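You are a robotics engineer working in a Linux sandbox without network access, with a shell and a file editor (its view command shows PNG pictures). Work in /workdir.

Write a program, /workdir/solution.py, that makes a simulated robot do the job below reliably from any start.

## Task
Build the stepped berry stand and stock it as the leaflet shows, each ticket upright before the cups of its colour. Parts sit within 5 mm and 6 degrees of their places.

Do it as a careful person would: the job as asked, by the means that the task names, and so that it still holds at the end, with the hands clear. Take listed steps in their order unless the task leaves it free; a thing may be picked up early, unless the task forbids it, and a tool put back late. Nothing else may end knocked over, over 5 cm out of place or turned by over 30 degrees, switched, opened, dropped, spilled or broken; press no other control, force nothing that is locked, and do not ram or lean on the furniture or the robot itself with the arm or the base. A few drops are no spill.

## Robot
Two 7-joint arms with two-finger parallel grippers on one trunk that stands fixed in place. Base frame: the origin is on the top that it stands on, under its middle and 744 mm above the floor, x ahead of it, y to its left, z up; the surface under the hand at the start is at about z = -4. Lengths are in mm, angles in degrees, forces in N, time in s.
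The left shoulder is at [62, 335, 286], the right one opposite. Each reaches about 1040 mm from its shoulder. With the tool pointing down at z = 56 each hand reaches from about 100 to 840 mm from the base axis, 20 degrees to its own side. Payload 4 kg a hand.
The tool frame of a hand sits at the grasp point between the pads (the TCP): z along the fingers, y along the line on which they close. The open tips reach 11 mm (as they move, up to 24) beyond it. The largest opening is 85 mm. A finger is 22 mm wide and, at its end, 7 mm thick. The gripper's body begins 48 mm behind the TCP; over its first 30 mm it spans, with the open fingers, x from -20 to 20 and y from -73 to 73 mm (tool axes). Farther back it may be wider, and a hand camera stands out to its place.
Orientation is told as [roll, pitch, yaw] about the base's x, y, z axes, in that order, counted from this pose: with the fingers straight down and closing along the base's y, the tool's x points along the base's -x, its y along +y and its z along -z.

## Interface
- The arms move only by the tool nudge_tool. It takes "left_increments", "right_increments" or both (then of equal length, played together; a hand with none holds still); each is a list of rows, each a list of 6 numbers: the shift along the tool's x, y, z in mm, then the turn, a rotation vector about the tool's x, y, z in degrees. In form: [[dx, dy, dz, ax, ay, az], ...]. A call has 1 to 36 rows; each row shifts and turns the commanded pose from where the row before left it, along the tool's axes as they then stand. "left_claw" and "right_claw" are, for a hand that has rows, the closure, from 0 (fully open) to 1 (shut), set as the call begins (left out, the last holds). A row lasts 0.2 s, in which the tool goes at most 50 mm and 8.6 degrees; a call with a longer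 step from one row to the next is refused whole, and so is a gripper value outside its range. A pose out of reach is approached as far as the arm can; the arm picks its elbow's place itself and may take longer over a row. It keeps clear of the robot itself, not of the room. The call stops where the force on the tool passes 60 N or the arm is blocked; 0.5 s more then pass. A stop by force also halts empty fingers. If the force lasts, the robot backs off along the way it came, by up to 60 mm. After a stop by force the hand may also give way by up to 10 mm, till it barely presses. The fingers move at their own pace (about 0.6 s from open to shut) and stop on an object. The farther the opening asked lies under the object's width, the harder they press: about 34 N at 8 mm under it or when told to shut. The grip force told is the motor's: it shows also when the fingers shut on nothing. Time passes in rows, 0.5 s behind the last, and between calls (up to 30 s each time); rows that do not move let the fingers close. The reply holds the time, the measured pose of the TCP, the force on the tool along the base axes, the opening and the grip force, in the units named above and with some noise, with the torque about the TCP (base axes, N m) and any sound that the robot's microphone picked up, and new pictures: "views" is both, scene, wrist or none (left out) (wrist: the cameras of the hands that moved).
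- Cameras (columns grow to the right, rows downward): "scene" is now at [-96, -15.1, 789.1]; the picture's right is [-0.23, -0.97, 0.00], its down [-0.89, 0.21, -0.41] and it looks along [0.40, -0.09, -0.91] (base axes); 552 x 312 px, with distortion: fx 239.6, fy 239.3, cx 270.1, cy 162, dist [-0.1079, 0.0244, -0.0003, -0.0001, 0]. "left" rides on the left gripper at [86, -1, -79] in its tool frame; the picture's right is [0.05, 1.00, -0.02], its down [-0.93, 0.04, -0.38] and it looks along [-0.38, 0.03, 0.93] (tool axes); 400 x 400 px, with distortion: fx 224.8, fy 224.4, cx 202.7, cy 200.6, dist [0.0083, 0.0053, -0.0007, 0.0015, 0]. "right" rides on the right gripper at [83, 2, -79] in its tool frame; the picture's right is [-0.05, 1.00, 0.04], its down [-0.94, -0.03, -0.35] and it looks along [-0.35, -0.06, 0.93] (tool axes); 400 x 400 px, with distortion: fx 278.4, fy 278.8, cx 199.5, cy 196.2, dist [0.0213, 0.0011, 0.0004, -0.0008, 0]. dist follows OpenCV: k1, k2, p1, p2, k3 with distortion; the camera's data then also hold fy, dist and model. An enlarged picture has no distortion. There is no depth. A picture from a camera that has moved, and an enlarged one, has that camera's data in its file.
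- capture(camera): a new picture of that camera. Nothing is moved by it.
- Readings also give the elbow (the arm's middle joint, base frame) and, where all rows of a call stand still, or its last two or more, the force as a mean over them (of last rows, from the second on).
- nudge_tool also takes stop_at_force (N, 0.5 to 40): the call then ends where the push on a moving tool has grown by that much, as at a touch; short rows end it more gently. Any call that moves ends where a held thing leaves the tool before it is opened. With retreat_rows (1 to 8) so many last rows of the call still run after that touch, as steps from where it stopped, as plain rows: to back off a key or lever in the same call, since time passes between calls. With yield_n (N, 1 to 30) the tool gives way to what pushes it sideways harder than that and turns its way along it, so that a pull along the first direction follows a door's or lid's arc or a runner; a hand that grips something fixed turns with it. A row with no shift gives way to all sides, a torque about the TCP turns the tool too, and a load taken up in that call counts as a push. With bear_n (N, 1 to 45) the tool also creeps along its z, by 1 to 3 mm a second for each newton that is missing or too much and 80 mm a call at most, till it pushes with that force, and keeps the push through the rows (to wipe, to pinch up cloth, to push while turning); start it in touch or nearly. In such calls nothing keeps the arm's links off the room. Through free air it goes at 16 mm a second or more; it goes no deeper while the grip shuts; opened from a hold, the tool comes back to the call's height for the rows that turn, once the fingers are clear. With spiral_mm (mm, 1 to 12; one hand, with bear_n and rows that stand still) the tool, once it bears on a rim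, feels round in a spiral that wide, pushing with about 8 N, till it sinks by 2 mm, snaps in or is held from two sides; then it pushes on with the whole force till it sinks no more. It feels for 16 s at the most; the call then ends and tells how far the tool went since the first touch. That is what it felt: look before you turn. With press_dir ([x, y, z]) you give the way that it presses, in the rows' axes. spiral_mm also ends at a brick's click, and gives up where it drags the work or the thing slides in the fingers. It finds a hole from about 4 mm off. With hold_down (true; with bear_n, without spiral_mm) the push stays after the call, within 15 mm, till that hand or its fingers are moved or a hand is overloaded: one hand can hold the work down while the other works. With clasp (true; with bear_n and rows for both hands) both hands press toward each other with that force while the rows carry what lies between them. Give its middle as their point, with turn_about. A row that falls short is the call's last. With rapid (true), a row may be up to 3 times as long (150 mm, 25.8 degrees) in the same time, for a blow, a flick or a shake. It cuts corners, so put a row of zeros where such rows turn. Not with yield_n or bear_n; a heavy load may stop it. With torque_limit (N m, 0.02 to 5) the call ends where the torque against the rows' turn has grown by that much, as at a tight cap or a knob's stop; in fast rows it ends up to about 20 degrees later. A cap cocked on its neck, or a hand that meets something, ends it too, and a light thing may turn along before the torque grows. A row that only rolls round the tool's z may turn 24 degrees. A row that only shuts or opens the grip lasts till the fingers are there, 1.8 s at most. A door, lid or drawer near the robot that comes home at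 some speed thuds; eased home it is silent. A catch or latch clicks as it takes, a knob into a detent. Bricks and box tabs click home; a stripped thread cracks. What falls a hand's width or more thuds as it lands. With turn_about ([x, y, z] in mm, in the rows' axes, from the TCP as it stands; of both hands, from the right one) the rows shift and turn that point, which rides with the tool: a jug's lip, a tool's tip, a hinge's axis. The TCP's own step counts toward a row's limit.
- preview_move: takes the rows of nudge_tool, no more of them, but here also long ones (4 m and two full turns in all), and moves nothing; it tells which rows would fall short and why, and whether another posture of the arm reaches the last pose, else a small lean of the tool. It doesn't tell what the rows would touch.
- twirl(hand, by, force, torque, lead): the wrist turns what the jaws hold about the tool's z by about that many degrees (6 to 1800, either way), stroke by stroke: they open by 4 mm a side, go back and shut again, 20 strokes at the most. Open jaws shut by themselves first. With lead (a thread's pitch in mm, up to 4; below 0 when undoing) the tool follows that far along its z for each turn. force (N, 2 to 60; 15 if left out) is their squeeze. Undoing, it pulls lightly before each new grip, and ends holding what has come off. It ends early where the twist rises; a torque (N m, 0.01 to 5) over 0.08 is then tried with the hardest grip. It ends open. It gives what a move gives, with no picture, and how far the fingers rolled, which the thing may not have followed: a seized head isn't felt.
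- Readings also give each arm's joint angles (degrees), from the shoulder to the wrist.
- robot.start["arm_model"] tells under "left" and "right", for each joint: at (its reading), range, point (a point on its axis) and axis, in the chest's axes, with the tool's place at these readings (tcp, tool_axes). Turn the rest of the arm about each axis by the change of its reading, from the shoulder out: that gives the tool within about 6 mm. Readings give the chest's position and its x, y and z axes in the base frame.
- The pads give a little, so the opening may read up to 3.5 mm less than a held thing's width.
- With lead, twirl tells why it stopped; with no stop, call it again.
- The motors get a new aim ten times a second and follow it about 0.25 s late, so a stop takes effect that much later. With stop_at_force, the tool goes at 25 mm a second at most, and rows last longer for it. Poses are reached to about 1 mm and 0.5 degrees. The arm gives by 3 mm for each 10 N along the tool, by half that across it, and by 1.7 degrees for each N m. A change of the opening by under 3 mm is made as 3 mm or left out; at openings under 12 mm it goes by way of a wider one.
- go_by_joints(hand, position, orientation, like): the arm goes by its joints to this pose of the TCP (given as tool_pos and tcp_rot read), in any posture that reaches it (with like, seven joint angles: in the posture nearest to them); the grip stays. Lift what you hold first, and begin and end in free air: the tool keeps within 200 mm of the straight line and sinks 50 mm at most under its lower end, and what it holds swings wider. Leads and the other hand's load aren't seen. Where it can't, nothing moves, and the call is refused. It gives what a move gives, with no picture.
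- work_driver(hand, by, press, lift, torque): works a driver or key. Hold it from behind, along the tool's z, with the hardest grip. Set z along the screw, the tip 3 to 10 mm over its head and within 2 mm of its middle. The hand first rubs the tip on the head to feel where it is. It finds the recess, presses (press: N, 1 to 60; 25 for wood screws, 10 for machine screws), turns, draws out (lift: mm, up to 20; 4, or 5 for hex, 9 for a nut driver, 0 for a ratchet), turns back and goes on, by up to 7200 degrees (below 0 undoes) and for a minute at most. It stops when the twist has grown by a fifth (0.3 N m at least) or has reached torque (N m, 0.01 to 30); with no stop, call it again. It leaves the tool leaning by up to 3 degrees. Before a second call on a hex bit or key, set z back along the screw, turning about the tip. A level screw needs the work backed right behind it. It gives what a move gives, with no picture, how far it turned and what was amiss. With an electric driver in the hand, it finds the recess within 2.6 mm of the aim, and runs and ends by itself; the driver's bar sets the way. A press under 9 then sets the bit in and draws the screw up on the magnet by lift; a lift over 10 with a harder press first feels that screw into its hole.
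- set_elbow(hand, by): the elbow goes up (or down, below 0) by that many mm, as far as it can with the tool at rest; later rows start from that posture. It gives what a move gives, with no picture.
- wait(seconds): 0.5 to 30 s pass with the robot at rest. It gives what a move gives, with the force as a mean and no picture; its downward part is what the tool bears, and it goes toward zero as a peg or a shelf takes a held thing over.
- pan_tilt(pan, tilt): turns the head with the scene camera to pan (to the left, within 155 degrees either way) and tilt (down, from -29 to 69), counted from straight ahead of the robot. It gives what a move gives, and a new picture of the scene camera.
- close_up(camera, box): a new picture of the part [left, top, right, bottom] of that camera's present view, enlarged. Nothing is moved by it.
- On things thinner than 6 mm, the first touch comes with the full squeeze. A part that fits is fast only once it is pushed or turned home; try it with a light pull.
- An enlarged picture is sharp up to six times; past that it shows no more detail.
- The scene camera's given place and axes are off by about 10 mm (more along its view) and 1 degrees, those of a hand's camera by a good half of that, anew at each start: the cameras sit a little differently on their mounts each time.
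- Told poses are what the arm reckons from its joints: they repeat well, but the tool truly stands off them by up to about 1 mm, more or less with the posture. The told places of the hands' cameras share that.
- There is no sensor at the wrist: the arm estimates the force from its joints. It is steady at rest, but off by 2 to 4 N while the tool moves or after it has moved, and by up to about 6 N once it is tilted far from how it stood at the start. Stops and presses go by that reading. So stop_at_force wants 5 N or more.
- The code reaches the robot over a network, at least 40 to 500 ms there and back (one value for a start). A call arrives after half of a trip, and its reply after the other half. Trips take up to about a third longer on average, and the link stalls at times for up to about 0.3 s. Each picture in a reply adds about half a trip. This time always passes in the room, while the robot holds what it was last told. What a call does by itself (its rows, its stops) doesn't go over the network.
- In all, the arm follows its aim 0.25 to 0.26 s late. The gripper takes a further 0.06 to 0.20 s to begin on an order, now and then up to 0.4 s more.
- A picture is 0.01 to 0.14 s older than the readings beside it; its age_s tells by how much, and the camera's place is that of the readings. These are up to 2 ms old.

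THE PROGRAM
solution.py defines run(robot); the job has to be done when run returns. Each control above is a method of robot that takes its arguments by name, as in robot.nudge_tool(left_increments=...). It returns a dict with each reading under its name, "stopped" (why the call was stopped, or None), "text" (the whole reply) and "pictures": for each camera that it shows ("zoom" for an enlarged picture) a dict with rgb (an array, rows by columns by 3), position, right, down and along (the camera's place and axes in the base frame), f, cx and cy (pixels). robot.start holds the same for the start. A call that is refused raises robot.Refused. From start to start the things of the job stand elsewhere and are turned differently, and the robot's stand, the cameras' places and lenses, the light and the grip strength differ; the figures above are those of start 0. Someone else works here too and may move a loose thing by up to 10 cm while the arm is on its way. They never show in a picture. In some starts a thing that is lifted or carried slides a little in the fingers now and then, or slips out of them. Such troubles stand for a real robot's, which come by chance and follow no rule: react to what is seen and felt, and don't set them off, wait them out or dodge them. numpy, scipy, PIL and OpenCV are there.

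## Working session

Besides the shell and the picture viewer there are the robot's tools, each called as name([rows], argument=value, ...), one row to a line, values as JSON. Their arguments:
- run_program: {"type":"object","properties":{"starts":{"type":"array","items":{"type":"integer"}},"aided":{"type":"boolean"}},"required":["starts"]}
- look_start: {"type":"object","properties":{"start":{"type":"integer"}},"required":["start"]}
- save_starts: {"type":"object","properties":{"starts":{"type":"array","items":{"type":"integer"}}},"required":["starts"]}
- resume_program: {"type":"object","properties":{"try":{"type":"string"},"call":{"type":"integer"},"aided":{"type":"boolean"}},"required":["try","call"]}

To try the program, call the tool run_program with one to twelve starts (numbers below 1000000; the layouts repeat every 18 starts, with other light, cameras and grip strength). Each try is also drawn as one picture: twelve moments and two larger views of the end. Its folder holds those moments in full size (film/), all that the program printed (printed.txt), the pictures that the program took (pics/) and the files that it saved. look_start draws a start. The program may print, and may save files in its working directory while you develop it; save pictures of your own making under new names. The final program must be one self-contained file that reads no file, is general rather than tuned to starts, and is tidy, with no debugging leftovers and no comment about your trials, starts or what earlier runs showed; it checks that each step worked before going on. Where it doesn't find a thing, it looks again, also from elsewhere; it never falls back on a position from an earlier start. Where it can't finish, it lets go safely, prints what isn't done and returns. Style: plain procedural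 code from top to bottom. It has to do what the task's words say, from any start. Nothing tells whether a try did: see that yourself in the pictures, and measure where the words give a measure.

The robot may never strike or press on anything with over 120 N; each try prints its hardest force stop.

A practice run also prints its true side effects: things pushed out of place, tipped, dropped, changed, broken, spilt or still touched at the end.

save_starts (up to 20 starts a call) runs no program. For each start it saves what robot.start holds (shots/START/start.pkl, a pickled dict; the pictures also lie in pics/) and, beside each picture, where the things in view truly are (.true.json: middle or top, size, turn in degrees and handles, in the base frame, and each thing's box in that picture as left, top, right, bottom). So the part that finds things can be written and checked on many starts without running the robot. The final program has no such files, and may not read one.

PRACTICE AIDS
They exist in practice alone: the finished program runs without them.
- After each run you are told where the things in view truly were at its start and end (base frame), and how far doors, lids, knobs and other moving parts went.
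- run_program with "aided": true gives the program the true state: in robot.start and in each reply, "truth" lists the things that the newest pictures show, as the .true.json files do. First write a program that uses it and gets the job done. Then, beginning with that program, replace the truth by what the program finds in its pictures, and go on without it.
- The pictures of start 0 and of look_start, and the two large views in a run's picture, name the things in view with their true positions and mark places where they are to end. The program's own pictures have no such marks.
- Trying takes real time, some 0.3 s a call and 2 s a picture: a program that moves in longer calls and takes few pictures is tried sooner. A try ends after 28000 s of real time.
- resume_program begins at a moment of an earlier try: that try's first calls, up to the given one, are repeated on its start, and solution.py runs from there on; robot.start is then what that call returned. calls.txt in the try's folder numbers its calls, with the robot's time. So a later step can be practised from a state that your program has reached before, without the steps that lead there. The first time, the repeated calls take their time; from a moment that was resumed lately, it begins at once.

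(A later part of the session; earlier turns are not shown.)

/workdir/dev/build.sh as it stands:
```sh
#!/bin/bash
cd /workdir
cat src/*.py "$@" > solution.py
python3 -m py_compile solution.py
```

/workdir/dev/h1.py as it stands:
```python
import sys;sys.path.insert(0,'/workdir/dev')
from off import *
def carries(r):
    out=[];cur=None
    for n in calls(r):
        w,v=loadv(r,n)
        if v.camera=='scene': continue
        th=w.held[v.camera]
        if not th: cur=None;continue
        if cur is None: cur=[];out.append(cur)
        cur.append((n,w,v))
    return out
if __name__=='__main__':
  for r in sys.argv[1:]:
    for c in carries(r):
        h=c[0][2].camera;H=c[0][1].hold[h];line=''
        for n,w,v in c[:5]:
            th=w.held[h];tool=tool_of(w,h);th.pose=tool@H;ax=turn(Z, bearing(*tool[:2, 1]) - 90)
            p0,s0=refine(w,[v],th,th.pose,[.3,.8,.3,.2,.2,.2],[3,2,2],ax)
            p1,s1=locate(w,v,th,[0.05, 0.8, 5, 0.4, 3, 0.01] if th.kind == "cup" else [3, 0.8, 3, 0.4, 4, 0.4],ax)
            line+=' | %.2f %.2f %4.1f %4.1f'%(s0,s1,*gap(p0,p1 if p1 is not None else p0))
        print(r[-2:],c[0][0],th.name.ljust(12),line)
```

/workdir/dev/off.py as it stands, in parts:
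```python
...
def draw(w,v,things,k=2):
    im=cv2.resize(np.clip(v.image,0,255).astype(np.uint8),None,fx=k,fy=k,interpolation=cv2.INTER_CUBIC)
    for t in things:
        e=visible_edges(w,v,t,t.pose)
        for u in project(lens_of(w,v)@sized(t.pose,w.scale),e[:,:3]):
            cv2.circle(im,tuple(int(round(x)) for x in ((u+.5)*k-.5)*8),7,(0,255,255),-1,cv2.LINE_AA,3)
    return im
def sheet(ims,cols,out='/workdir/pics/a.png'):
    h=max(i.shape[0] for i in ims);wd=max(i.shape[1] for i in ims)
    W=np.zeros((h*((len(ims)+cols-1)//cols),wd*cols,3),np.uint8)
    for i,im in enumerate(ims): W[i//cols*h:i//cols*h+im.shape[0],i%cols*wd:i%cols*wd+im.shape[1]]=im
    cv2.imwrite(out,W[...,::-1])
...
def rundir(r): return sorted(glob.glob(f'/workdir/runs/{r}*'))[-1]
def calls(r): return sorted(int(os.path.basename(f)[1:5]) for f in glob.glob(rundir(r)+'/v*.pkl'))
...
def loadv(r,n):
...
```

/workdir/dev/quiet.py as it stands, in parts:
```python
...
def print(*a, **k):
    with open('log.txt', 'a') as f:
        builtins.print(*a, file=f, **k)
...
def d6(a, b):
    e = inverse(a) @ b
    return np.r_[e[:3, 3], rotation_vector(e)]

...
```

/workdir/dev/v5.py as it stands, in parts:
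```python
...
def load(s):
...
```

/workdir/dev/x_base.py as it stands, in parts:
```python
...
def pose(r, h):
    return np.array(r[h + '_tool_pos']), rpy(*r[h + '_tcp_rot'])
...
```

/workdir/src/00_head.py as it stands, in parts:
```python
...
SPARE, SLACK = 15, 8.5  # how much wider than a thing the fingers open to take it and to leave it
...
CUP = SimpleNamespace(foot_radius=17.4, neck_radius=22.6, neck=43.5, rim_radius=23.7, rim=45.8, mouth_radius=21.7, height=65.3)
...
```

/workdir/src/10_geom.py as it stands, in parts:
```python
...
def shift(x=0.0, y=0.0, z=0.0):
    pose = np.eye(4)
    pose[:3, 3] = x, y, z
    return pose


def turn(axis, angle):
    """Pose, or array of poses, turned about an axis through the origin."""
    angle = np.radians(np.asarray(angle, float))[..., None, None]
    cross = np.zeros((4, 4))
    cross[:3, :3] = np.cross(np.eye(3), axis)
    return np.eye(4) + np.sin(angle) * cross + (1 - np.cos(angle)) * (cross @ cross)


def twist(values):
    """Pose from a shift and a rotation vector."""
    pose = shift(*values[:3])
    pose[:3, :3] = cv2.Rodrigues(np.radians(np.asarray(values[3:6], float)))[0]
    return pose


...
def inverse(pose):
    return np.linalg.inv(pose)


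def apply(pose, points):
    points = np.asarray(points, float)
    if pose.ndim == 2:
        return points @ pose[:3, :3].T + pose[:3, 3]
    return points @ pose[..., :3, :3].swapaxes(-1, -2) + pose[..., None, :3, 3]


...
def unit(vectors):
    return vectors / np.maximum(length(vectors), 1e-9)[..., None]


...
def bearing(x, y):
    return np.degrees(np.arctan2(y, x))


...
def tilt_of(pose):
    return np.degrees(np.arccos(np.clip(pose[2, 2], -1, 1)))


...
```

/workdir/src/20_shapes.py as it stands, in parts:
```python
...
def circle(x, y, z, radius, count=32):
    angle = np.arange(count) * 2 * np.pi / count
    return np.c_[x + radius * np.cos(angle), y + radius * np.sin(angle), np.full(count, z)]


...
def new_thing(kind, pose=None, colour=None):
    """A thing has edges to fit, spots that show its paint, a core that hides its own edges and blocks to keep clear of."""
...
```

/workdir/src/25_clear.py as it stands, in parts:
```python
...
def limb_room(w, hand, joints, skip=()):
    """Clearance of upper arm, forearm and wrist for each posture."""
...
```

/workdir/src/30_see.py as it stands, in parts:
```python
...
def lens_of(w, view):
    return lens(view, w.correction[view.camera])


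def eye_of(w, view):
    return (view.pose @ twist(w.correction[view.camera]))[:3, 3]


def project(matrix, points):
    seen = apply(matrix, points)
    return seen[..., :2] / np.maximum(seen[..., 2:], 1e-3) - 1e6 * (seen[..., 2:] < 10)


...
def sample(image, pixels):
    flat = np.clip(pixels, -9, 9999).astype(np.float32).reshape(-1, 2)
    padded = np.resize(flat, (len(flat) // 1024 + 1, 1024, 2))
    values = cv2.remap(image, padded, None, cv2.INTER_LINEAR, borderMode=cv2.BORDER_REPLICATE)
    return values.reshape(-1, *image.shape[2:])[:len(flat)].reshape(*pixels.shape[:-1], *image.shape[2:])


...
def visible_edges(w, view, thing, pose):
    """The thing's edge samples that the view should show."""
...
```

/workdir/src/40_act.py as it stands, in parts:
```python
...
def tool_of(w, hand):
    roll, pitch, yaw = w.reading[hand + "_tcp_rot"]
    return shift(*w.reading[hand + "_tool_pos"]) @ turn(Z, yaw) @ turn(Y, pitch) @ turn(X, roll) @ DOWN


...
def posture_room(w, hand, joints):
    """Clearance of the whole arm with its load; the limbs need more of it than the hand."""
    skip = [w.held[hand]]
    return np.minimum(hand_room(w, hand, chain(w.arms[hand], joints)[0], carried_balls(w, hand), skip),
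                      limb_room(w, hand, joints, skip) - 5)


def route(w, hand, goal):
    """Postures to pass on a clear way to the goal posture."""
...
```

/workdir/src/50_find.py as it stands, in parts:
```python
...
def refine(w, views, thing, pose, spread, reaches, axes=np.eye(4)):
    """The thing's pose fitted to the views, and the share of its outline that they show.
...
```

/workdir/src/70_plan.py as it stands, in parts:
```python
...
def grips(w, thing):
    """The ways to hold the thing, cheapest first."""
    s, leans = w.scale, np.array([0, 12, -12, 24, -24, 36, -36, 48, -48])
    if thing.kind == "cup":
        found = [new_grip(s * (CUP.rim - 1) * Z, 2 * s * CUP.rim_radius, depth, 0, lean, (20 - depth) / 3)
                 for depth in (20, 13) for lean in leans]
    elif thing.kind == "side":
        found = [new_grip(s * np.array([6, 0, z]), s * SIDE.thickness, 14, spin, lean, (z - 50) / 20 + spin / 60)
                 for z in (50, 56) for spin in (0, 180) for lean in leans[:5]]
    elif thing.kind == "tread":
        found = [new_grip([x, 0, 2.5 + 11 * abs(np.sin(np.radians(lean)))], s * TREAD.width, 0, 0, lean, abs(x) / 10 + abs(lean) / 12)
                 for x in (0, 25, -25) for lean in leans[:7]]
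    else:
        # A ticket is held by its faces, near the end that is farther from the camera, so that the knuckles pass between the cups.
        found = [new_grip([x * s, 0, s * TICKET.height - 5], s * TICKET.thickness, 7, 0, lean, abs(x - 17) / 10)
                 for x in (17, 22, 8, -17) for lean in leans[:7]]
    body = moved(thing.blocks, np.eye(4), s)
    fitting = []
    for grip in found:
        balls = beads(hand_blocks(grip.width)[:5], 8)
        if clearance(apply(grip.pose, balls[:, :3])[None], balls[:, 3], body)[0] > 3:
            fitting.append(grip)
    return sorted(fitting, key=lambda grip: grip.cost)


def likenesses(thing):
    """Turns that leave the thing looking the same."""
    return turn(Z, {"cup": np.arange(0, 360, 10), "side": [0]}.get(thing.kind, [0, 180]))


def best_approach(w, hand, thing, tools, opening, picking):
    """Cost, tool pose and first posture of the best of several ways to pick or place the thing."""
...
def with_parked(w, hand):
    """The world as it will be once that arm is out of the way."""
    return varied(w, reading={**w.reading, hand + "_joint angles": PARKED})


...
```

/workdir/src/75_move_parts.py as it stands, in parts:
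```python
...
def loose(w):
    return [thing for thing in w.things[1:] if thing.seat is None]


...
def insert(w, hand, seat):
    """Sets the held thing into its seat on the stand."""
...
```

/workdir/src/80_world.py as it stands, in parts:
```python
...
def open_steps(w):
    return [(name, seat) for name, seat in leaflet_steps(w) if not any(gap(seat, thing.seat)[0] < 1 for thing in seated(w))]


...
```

View /workdir/pics/a.png

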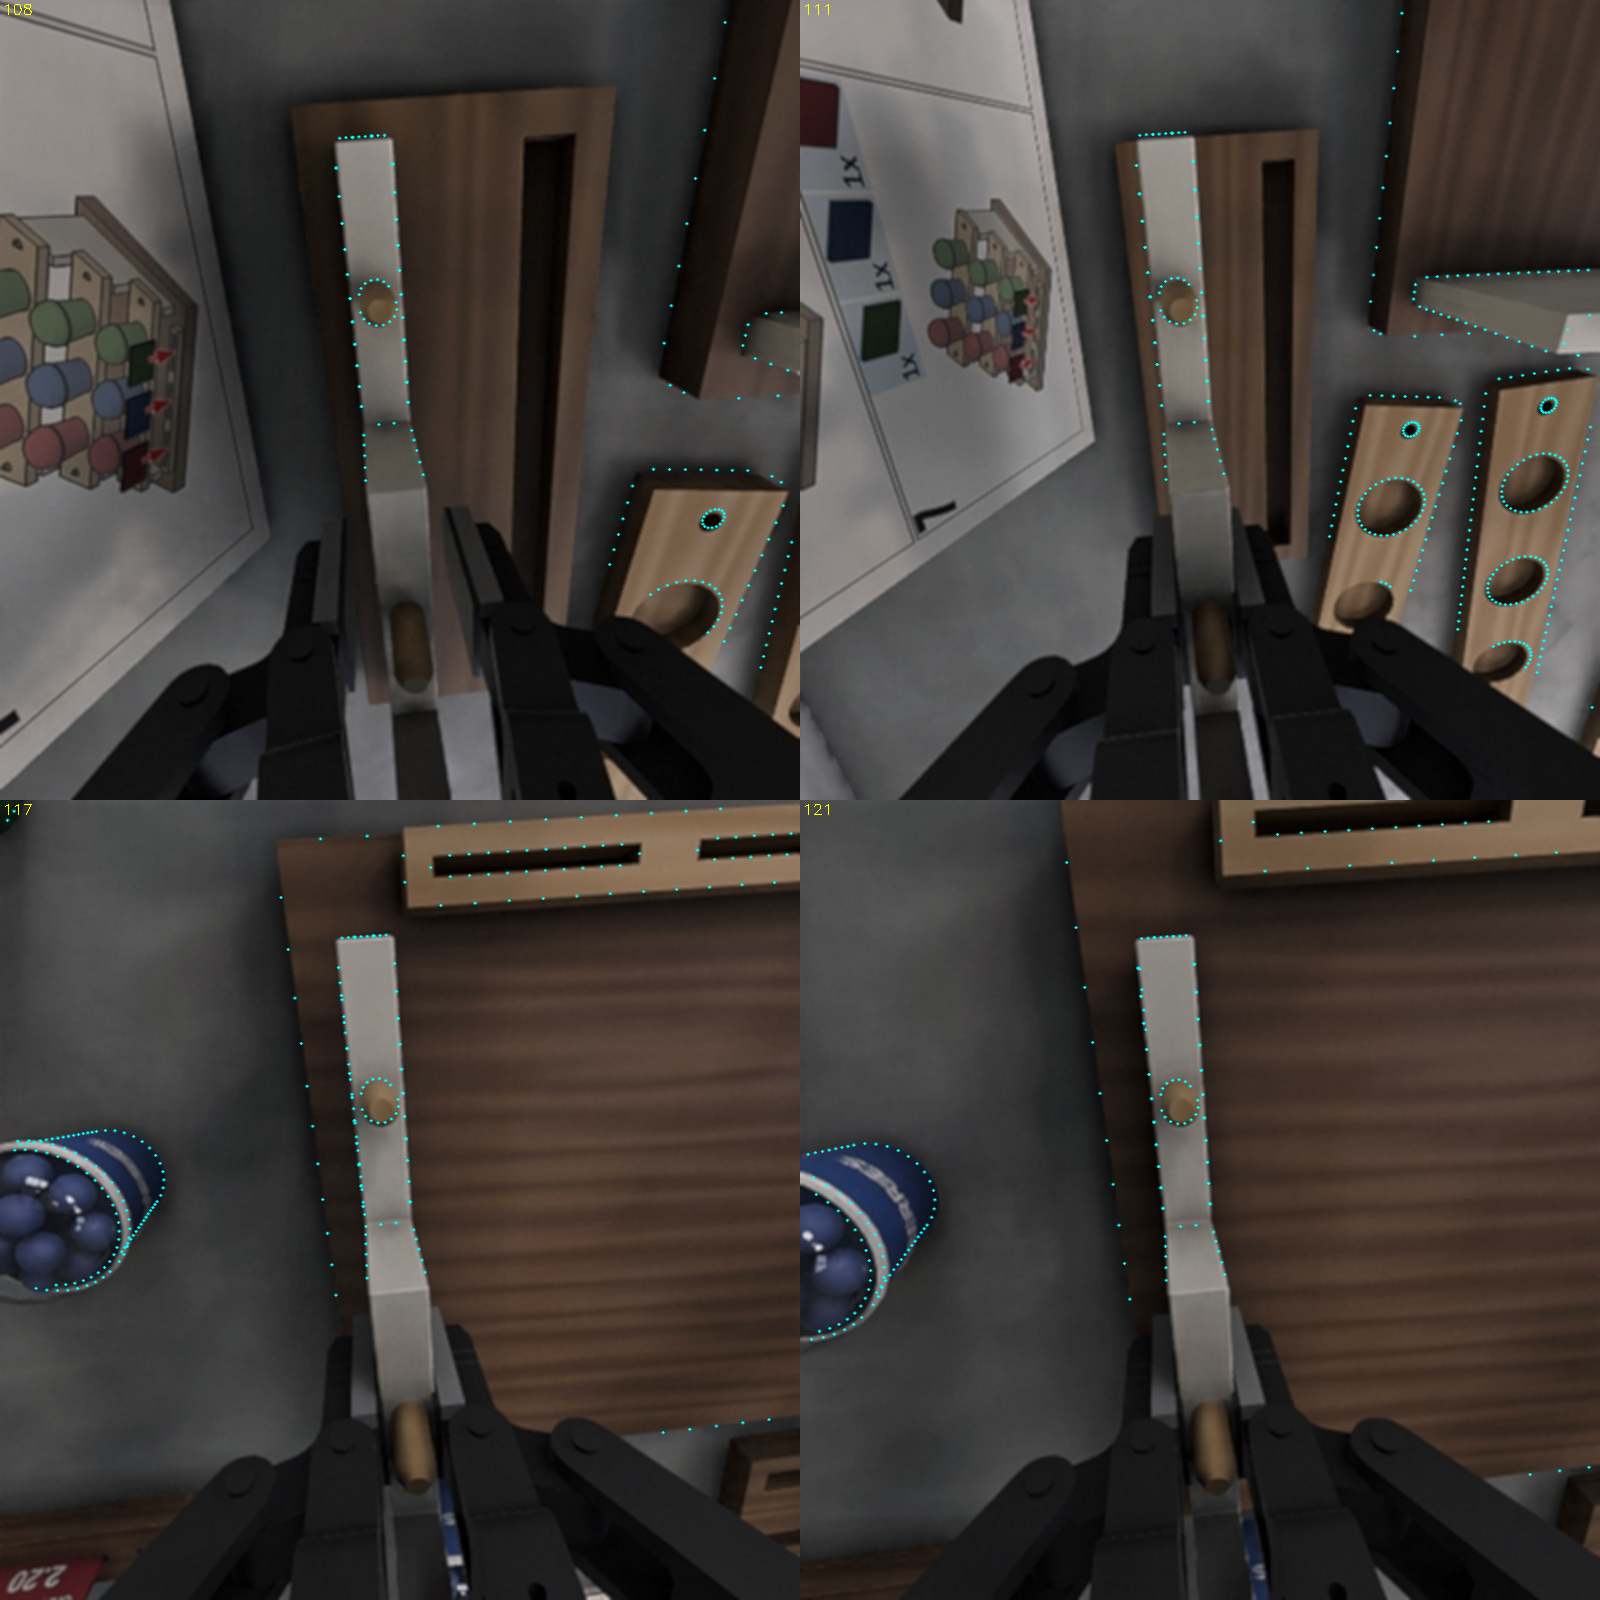

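```bash
cd /workdir && cat > dev/h2.py <<'E'
import sys;sys.path.insert(0,'/workdir/dev')
from off import *
from h1 import carries
rng=np.random.default_rng(0);ims=[]
for r in sys.argv[1:]:
    for c in carries(r):
        h=c[0][2].camera;H=c[0][1].hold[h]
        if c[0][1].held[h].kind not in('side','ticket') or len(c)<2: continue
        n,w,v=c[1];_,sv=loadv(r,n-1)
        th=w.held[h];tool=tool_of(w,h);th.pose=P=tool@H;ax=turn(Z, bearing(*tool[:2, 1]) - 90)
        line='%d %d'%(len(visible_edges(w,sv,th,P)),len(visible_edges(w,v,th,P)))
        for views in([sv],[v,sv],[v]):
            p=tool@twist([1,0,2,0,2,0])@H
            for i in range(2): p,s=refine(w,views,th,p,[3,.8,3,.4,4,.4],[8,5,3,2,2],ax)
            line+=' | %s %.2f'%(d6(P,p)[[0,2,4]].round(1),s)
        print(r[-2:],n,th.name.ljust(12),line)
        ims.append(draw(w,sv,[th],1))
sheet(ims[:12],4)
E
python3 dev/h2.py 019_start{0,1,3,4,5,6}
```

```text
t0 90 side         97 133 | [ 2.4 -1.1  0.4] 0.84 | [-0.1 -1.9  1.1] 0.83 | [ 0.5 -0.7  0.2] 0.84
t0 117 side         88 131 | [-0.4 -4.4  0.5] 0.90 | [-0.3 -1.7  0.9] 0.83 | [ 0.2 -0.5  0.1] 0.81
t0 543 red ticket   71 45 | [-0.9 -0.4 -1.1] 0.79 | [-0.8  0.4 -1. ] 0.84 | [-2.9  1.5  1.6] 0.89
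t0 571 blue ticket  71 39 | [-0.5 -1.3  0.2] 1.00 | [-0.2  0.   0. ] 0.97 | [-4.8 -0.5  2.5] 0.95
t0 599 green ticket 74 44 | [ 0.3  0.5 -0.3] 0.73 | [ 0.2  1.7 -0.2] 0.82 | [-3.5  1.8  2.2] 0.93
t1 87 side         90 131 | [-0.7 -1.2  0.5] 0.86 | [-0.4 -0.8  0.3] 0.90 | [-0.5 -1.2  0.5] 0.93
t1 114 side         176 128 | [-0.4  0.2  0.5] 0.84 | [-0.3  0.2  0.3] 0.89 | [-0.4 -0.1  0.5] 0.92
t3 87 side         159 117 | [ 0.2  0.4 -0.3] 0.72 | [-0.1  0.2 -0.6] 0.76 | [-2.4 -0.8  1.8] 0.77
t4 81 side         83 122 | [ 0.9 -0.9 -0.2] 0.88 | [ 0.5  0.4 -0.8] 0.85 | [ 0.   0.3 -0.4] 0.89
t4 109 side         117 114 | [-1.1 -0.7  0.9] 0.69 | [-1.7 -0.5  1.6] 0.75 | [ 0.6  0.2 -0.8] 0.91
t5 82 side         82 125 | [ 1.1 -1.2  0.1] 0.88 | [-0.7 -1.8  0.5] 0.73 | [-0.7 -1.8  0.5] 0.85
t5 110 side         116 119 | [ 1.3  0.  -0.7] 0.69 | [-0.3  1.  -0.5] 0.75 | [ 1.1  0.3 -1.1] 0.89
t6 87 side         107 126 | [ 0.  -3.2 -0.4] 0.63 | [-0.7 -2.7  1.1] 0.73 | [ 0.  -0.4  0.1] 0.86
t6 115 side         69 84 | [-0.8 -1.3  1. ] 0.69 | [ 1.   0.4 -1. ] 0.84 | [ 1.2  0.9 -1.3] 0.95
```

View /workdir/pics/a.png

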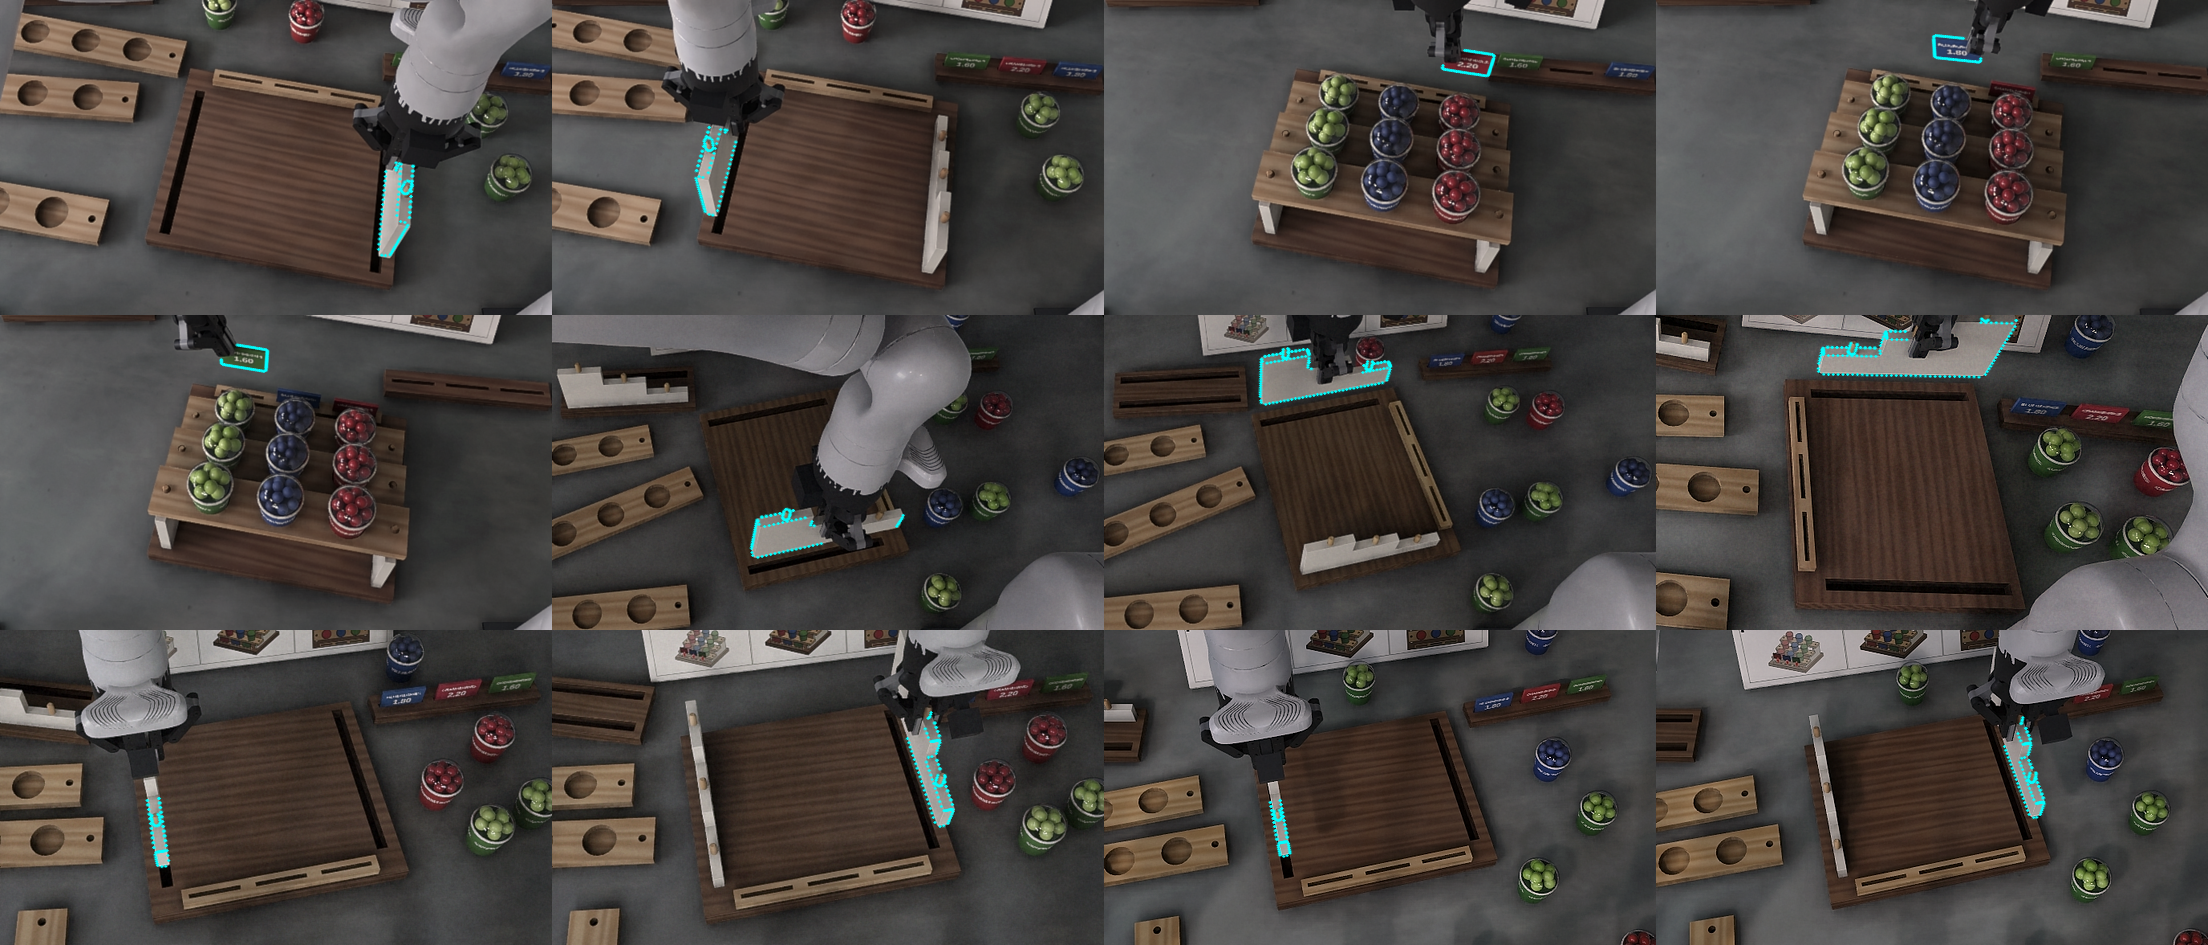

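```bash
cd /workdir && cat > dev/h3.py <<'E'
import sys;sys.path.insert(0,'/workdir/dev')
from off import *
from h1 import carries
def texture(view):
    logs = np.log(view.image + 12)
    return np.tanh((cv2.GaussianBlur(logs, (0, 0), 1.5) - cv2.GaussianBlur(logs, (0, 0), 5)) / 0.08)
def imprint(w, view, cup):
    heights = np.r_[np.arange(4, 46, 3), np.arange(46, 62)]
    radii = np.interp(heights, [0, 46, 55, 62], [17, 23, 16, 0])
    points = np.vstack([circle(0, 0, z, radius, int(2.5 * radius)) for z, radius in zip(heights, radii)]) * w.scale
    eye = apply(inverse(cup.pose), eye_of(w, view))
    points = points[(unit(points - np.minimum(points[:, 2:] + 2, 35) * Z) * unit(eye - points)).sum(1) > 0.2]
    return points, sample(texture(view), project(lens_of(w, view) @ cup.pose, points)).ravel()
def track(w, view, pose, axes, points, look):
    pivot = shift(*apply(pose, CUP.rim * w.scale * Z)) @ axes
    image, best = texture(view), np.zeros(3)
    for ranges in ((np.arange(-4, 5, 2), np.arange(-12, 21, 1.5), np.arange(-15, 16, 3)), 3 * [np.arange(-1.5, 1.6, 0.5)]):
        trials = best + np.stack(np.meshgrid(*ranges), -1).reshape(-1, 3)
        slides = turn(Y, trials[:, 2])
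        slides[:, 0, 3], slides[:, 2, 3] = trials[:, 0], -trials[:, 1]
        poses = pivot @ slides @ inverse(pivot) @ pose
        likeness = unit(sample(image, project(lens_of(w, view) @ poses, points)).reshape(len(poses), -1)) @ unit(look)
        i = np.argmax(likeness - np.abs(trials) @ [0.02, 0.005, 0.005])
        best = trials[i]
    return best, likeness[i]
for r in sys.argv[1:]:
    for c in carries(r):
        n,w,v=c[0];h=v.camera;H=w.hold[h]
        if w.held[h].kind!='cup': continue
        ref=imprint(w,v,w.held[h]);line='%d'%len(ref[0])
        cs=calls(r);i=cs.index(n)
        t=time.time()
        for n,w,v in [(k,*loadv(r,k)) for k in cs[i-3:i]]+c[1:6]:
            tool=tool_of(w,h);ax=turn(Z, bearing(*tool[:2, 1]) - 90)
            b,s=track(w,v,tool@H,ax,*ref)
            line+=' |%4.1f %4.1f %4.1f %.2f'%(*b,s)
        print(r[-2:],c[0][0],line,round(time.time()-t,1))
E
python3 dev/h3.py 019_start{0,1} 011_start1
```

```text
t0 223 570 | 0.0 -11.0 -0.5 0.12 |-3.5 21.0 -0.5 0.62 | 0.0 -1.0  0.0 0.80 | 0.0  0.5  0.0 0.92 | 0.0 -0.5 -0.5 0.79 | 0.0  0.0  0.0 0.78 | 0.0 -0.5  0.5 0.79 0.4
t0 255 542 | 0.0  0.5 -1.0 0.19 |-5.0  0.0  1.0 0.17 | 0.0  0.0 -0.5 0.87 | 0.0  0.5 -1.5 0.95 | 0.0  0.0  0.5 0.66 | 0.0 -0.5  0.0 0.67 | 0.0 -1.0  0.0 0.67 | 0.0 -0.5  1.0 0.67 0.3
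t0 322 524 | 0.0 13.5 -9.0 0.23 | 5.5 19.0 -3.0 0.54 |-0.5 -0.5 -0.5 0.56 | 0.0  0.0  0.5 0.93 | 0.5  0.0 -0.5 0.76 | 0.0  0.0  0.0 0.77 | 0.0 -0.5 -1.0 0.73 0.3
t0 352 575 | 0.0 -6.5 -1.0 0.23 |-3.5 19.5 -1.5 0.48 | 0.0  0.5  0.0 0.54 |-0.5 -0.5 -0.5 0.80 |-1.0  0.0 -1.5 0.62 |-0.5  0.0 -1.5 0.62 |-0.5  0.0  0.0 0.64 0.3
t0 385 544 | 0.0  2.0  0.0 -0.01 | 1.0 21.0 -2.0 0.68 | 0.0  0.5  0.0 0.59 | 0.0 -0.5 -0.5 0.90 | 0.0  0.0  0.5 0.63 | 0.0  0.0  0.0 0.59 | 0.0 -0.5  0.0 0.60 0.3
t0 417 438 | 0.0 -11.0  4.5 0.16 | 0.0  0.0 -0.5 0.21 | 0.0 -1.0 -2.0 0.40 | 0.0 -0.5 -1.5 0.88 | 0.0  0.0  0.5 0.64 | 0.0 -0.5 -1.0 0.62 | 0.0 -1.0 -1.5 0.52 0.3
t0 448 573 | 0.0 -0.5  3.5 0.08 |-3.5 19.5 -1.0 0.58 | 0.0 -0.5  0.0 0.61 | 0.0  0.0  0.0 0.88 | 0.0  0.5 -0.5 0.65 | 0.5  0.0 -0.5 0.69 | 0.0  0.0  0.0 0.63 0.3
t0 479 569 | 0.0 -12.5  0.0 0.16 |-4.0  7.0  0.0 0.28 | 0.5  0.0 -0.5 0.76 | 0.0  0.0  0.0 0.90 | 0.0  0.0  0.0 0.74 | 0.0  0.0  0.0 0.69 | 0.0  0.0  1.5 0.69 0.3
t0 509 543 | 0.0 -5.5 -1.5 0.07 | 1.5 21.0 -1.5 0.56 | 0.0  0.0 -0.5 0.82 | 0.0  0.0 -0.5 0.86 | 0.5  0.0  1.5 0.58 | 0.5  0.5  0.0 0.63 | 0.0  0.0  0.5 0.56 0.3
t1 222 511 | 1.5 -7.5 -5.5 0.10 |-2.5 17.0  9.0 0.22 | 0.5 -1.5  0.0 0.43 | 0.0  6.0  0.0 0.84 |-2.0 13.5  0.0 0.59 |-1.5 15.0  0.5 0.62 | 2.5 -2.5  5.0 0.33 | 0.5 -1.0  5.5 0.36 0.3
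t1 440 510 | 0.0  4.5  0.0 0.13 | 4.5 20.0 -2.0 0.48 | 0.0  0.0  0.0 0.79 | 0.0  0.0  0.5 0.91 | 0.0 -0.5 -0.5 0.57 | 0.0 16.5 -10.5 0.34 | 0.0 -6.5  9.0 0.24 | 0.0  0.5 -0.5 0.05 0.3
t1 218 550 |-1.0 19.0 -1.5 0.26 | 3.0 19.0  0.5 0.63 | 0.0 -0.5  1.5 0.74 | 0.0 -0.5  0.0 0.69 | 0.0 -0.5  0.0 0.73 | 0.5  0.0 -0.5 0.59 0.2
```

```bash
cd /workdir && grep -A4 "lean 24" runs/019_start3/log.txt | cut -c1-120 | head -12; cat > /tmp/a.py <<'E'
import sys;sys.path.insert(0,'dev')
from off import *
c=[n for n in calls('019_start3') if 97<n<110];print(c)
ims=[]
for r,n in [('019_start3',k) for k in c[:3]]+[('019_start4',calls('019_start4')[-6]),('019_start4',calls('019_start4')[-2]),('019_start5',calls('019_start5')[-2])]:
    w,v=loadv(r,n);ims.append(draw(w,v,[t for t in w.things if t.pose is not None],1))
sheet(ims,3)
E
python3 /tmp/a.py
```

```text
side left cost 3.3 lean 24 [531.79  78.73  -0.58]
  loose [-0.26 -0.59  0.08 -0.  ] 0.67
  loose [-6.88 -0.04 -0.01  0.02] 0.39
  side 0.31TROUBLE: the side is not where it was.
== call 105 clock 232.6 cpu 28
  side 0.79side left cost 4.8 lean 24 [532.62  79.01  -0.55]
  loose [-0.42  0.2   0.03  0.06] 0.66
  loose [-6.83  0.03  0.01 -0.03] 0.42
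  side 0.32TROUBLE: the side is not where it was.
== call 125 clock 262.5 cpu 31
  side 0.78side left cost 6.8 lean 24 [532.61  78.98  -0.55]
  loose [-0.37  0.22  0.1   0.05] 0.67
[102, 104]
```

View /workdir/pics/a.png

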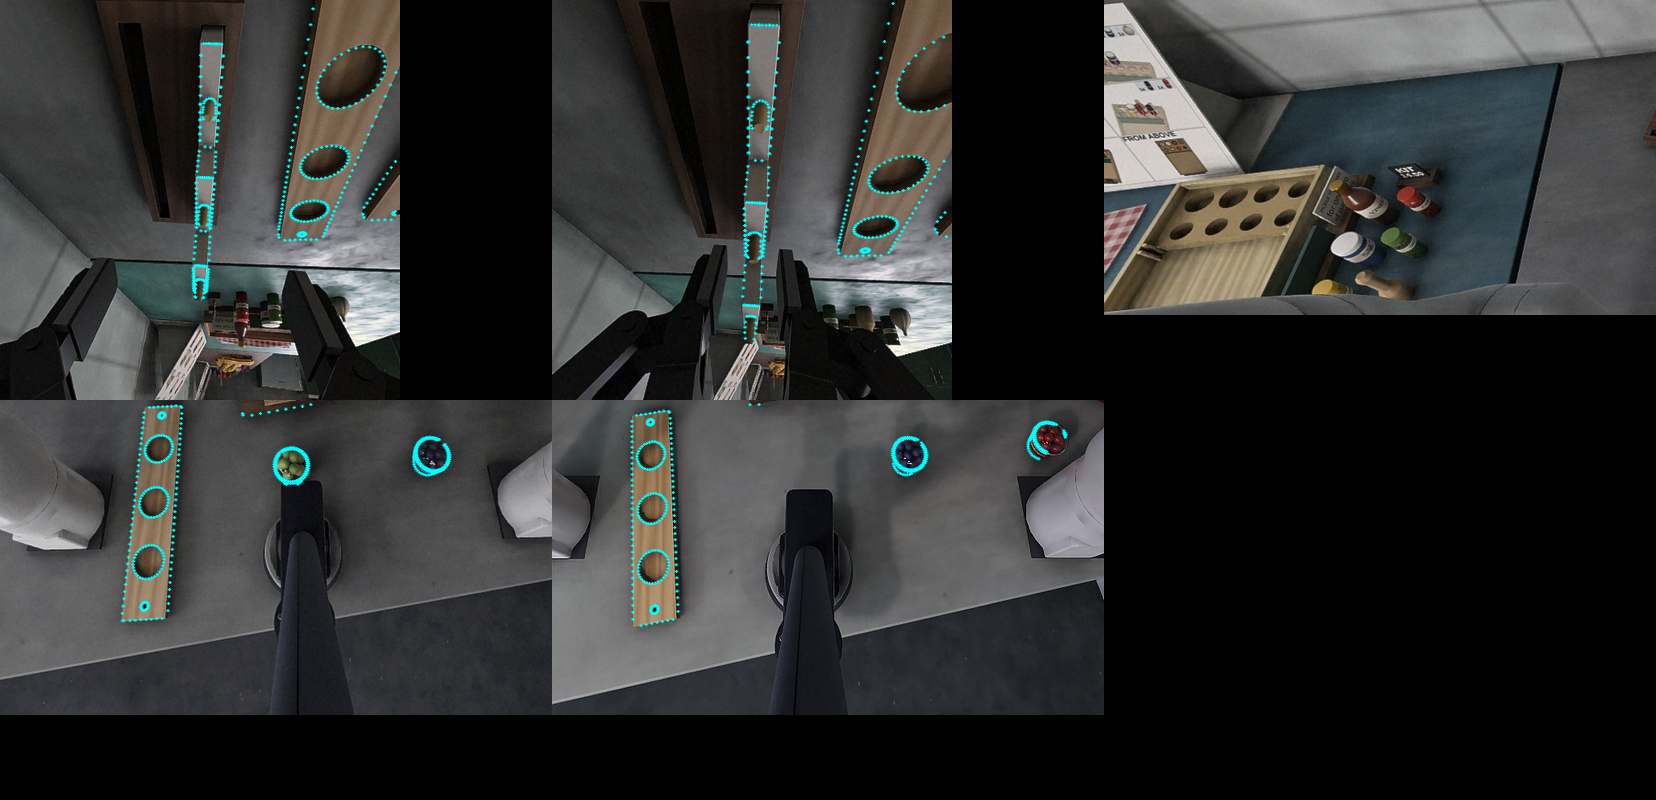

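View /workdir/runs/019_start4/film/11_390s.png

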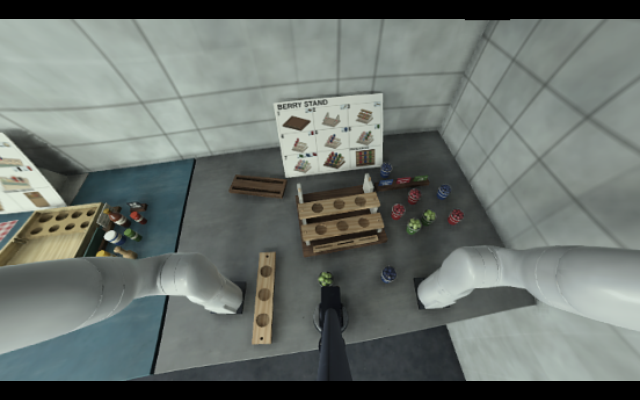

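```bash
cd /workdir && cat >> dev/off.py <<'E'
def checkpoints(r): return sorted(int(os.path.basename(f)[1:5]) for f in glob.glob(rundir(r)+'/w*.pkl'))
def loadw(r,n=None):
    w=SimpleNamespace(**pickle.load(open(rundir(r)+'/w%04d.pkl'%(n if n and n>0 else checkpoints(r)[n or 0]),'rb')))
    for t in w.things:
        f=new_thing(t.kind,None,t.colour)
        for k,x in vars(f).items():
            if k in('edges','spots','core','blocks','misses') or not hasattr(t,k): setattr(t,k,x)
    return w
E
sed -i 's/for x in (0, 25, -25) for lean/for x in (0, 25, -25, 50, -50, 75, -75, 100, -100) for lean/' src/70_plan.py; dev/build.sh dev/quiet.py
cat > /tmp/a.py <<'E'
import sys;sys.path.insert(0,'dev')
from off import *
for r in('019_start4','019_start5'):
    w=loadw(r,-1);name,seat=open_steps(w)[0];th=[t for t in loose(w) if t.name==name][0];tg=w.plinth.pose@seat
    w=with_parked(w,'left');hand='right'
    for g in grips(w,th):
        c,tool,j=best_approach(w,hand,th,th.pose@likenesses(th)@g.pose,g.width+SPARE,True)
        if np.isfinite(c) and g.cost<14:
            c2=best_approach(w,hand,th,tg@likenesses(th)@g.pose,g.width+SLACK,False)[0]
            try: n=len(route(w,hand,j))
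            except Trouble: n=None
            print(g.pose[:3,3],round(180-tilt_of(g.pose)),round(g.cost,1),round(c,1),round(c2,1),j,posture_room(w,hand,j[None]),limb_room(w,hand,j[None]),n)
E
python3 /tmp/a.py
```

```text
[-75.     0.    22.02] 0 7.5 7.4 0.1 [ 80.85  43.07   0.    79.52   0.01  57.41 -78.96] [1.48] [22.16] 1
[-79.06   0.    23.88] 12 9.1 0.1 0.1 [ 72.11  46.4    0.01  74.04 -12.54  64.22 -64.28] [30.75] [61.4] 1
[57.94  0.   24.81] 24 9.2 4.0 0.3 [ 66.68  51.11   0.02  69.25 -22.79  71.81 124.75] [31.51] [85.16] 1
[-57.94   0.    24.81] 24 9.2 2.7 0.0 [ 66.67  51.1    0.02  69.27 -22.79  71.81 -55.24] [33.92] [85.24] 1
[-100.      0.     22.02] 0 10.0 0.8 0.1 [ 78.33  43.69   0.    78.23   0.01  58.08 -76.44] [22.62] [37.82] 1
[104.06   0.    23.88] 12 11.6 0.5 0.2 [ 69.81  47.51   0.01  71.68 -12.18  65.87 117.58] [25.23] [80.68] 1
[-104.06    0.     23.88] 12 11.6 0.1 0.0 [ 69.8   47.5    0.01  71.7  -12.18  65.86 -62.41] [53.85] [80.76] 1
[82.94  0.   24.81] 24 11.8 0.4 0.3 [ 64.55  52.52   0.02  66.13 -22.07  74.1  125.85] [49.92] [105.47] 1
[-82.94   0.    24.81] 24 11.8 0.1 0.0 [ 64.55  52.51   0.02  66.15 -22.07  74.09 -54.14] [55.49] [105.54] 1
[61.47  0.   24.76] 36 13.1 0.7 0.4 [ 60.34  59.14   0.02  60.07 -30.33  82.75 131.44] [53.79] [129.76] 1
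[-61.47   0.    24.76] 36 13.1 0.4 0.1 [ 60.33  59.13   0.02  60.09 -30.33  82.74 -48.55] [53.79] [129.82] 1
[-54.3    0.    25.02] 12 6.6 3.8 0.1 [ 81.8   46.39 -39.28  85.05  43.43  66.34  56.06] [16.11] [34.12] 2
[79.3   0.   25.02] 12 9.1 4.2 0.2 [  77.18   53.8   -57.19   84.17   56.22   76.22 -134.67] [14.73] [44.65] 2
[-79.3    0.    25.02] 12 9.1 0.6 0.1 [ 72.6   47.21   0.    70.61 -11.49  68.12 -57.99] [21.] [55.03] 1
[58.41  0.   25.87] 24 9.2 2.6 0.3 [  80.67   64.68  -70.62   82.99   74.86   95.87 -146.88] [23.65] [28.65] 2
[-58.41   0.    25.87] 24 9.2 1.9 0.0 [ 80.68  64.68 -70.62  83.    74.86  95.87  33.11] [23.6] [28.6] 2
[-100.      0.     23.18] 0 10.0 0.8 2.2 [ 78.47  43.45  -0.    76.95   0.02  59.58 -68.72] [13.87] [35.93] 1
[37.16  0.   25.7 ] 36 10.6 4.3 0.3 [154.23  77.12  86.73  84.5  -44.2   71.55 -66.56] [40.44] [82.28] None
[-37.16   0.    25.7 ] 36 10.6 4.5 0.0 [154.24  77.12  86.73  84.51 -44.2   71.55 113.44] [40.44] [82.3] None
[104.3    0.    25.02] 12 11.6 1.6 2.1 [ 70.47  48.73   0.    67.39 -11.11  70.16 123.64] [20.06] [72.85] 1
[-104.3     0.     25.02] 12 11.6 0.1 1.9 [ 70.47  48.74   0.    67.37 -11.11  70.17 -56.36] [42.57] [72.86] 1
[83.41  0.   25.87] 24 11.8 0.4 0.3 [ 65.67  54.75   0.01  59.52 -19.98  80.33 130.03] [43.94] [96.06] 1
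[-83.41   0.    25.87] 24 11.8 0.1 0.0 [ 65.67  54.77   0.01  59.5  -19.98  80.34 -49.97] [46.64] [96.07] 1
[62.16  0.   25.7 ] 36 13.1 1.0 0.4 [ 61.88  62.33   0.01  51.05 -27.64  90.57 133.59] [45.24] [119.83] 1
[-62.16   0.    25.7 ] 36 13.1 0.6 0.1 [ 61.88  62.35   0.01  51.03 -27.64  90.58 -46.42] [45.24] [119.85] 1
```

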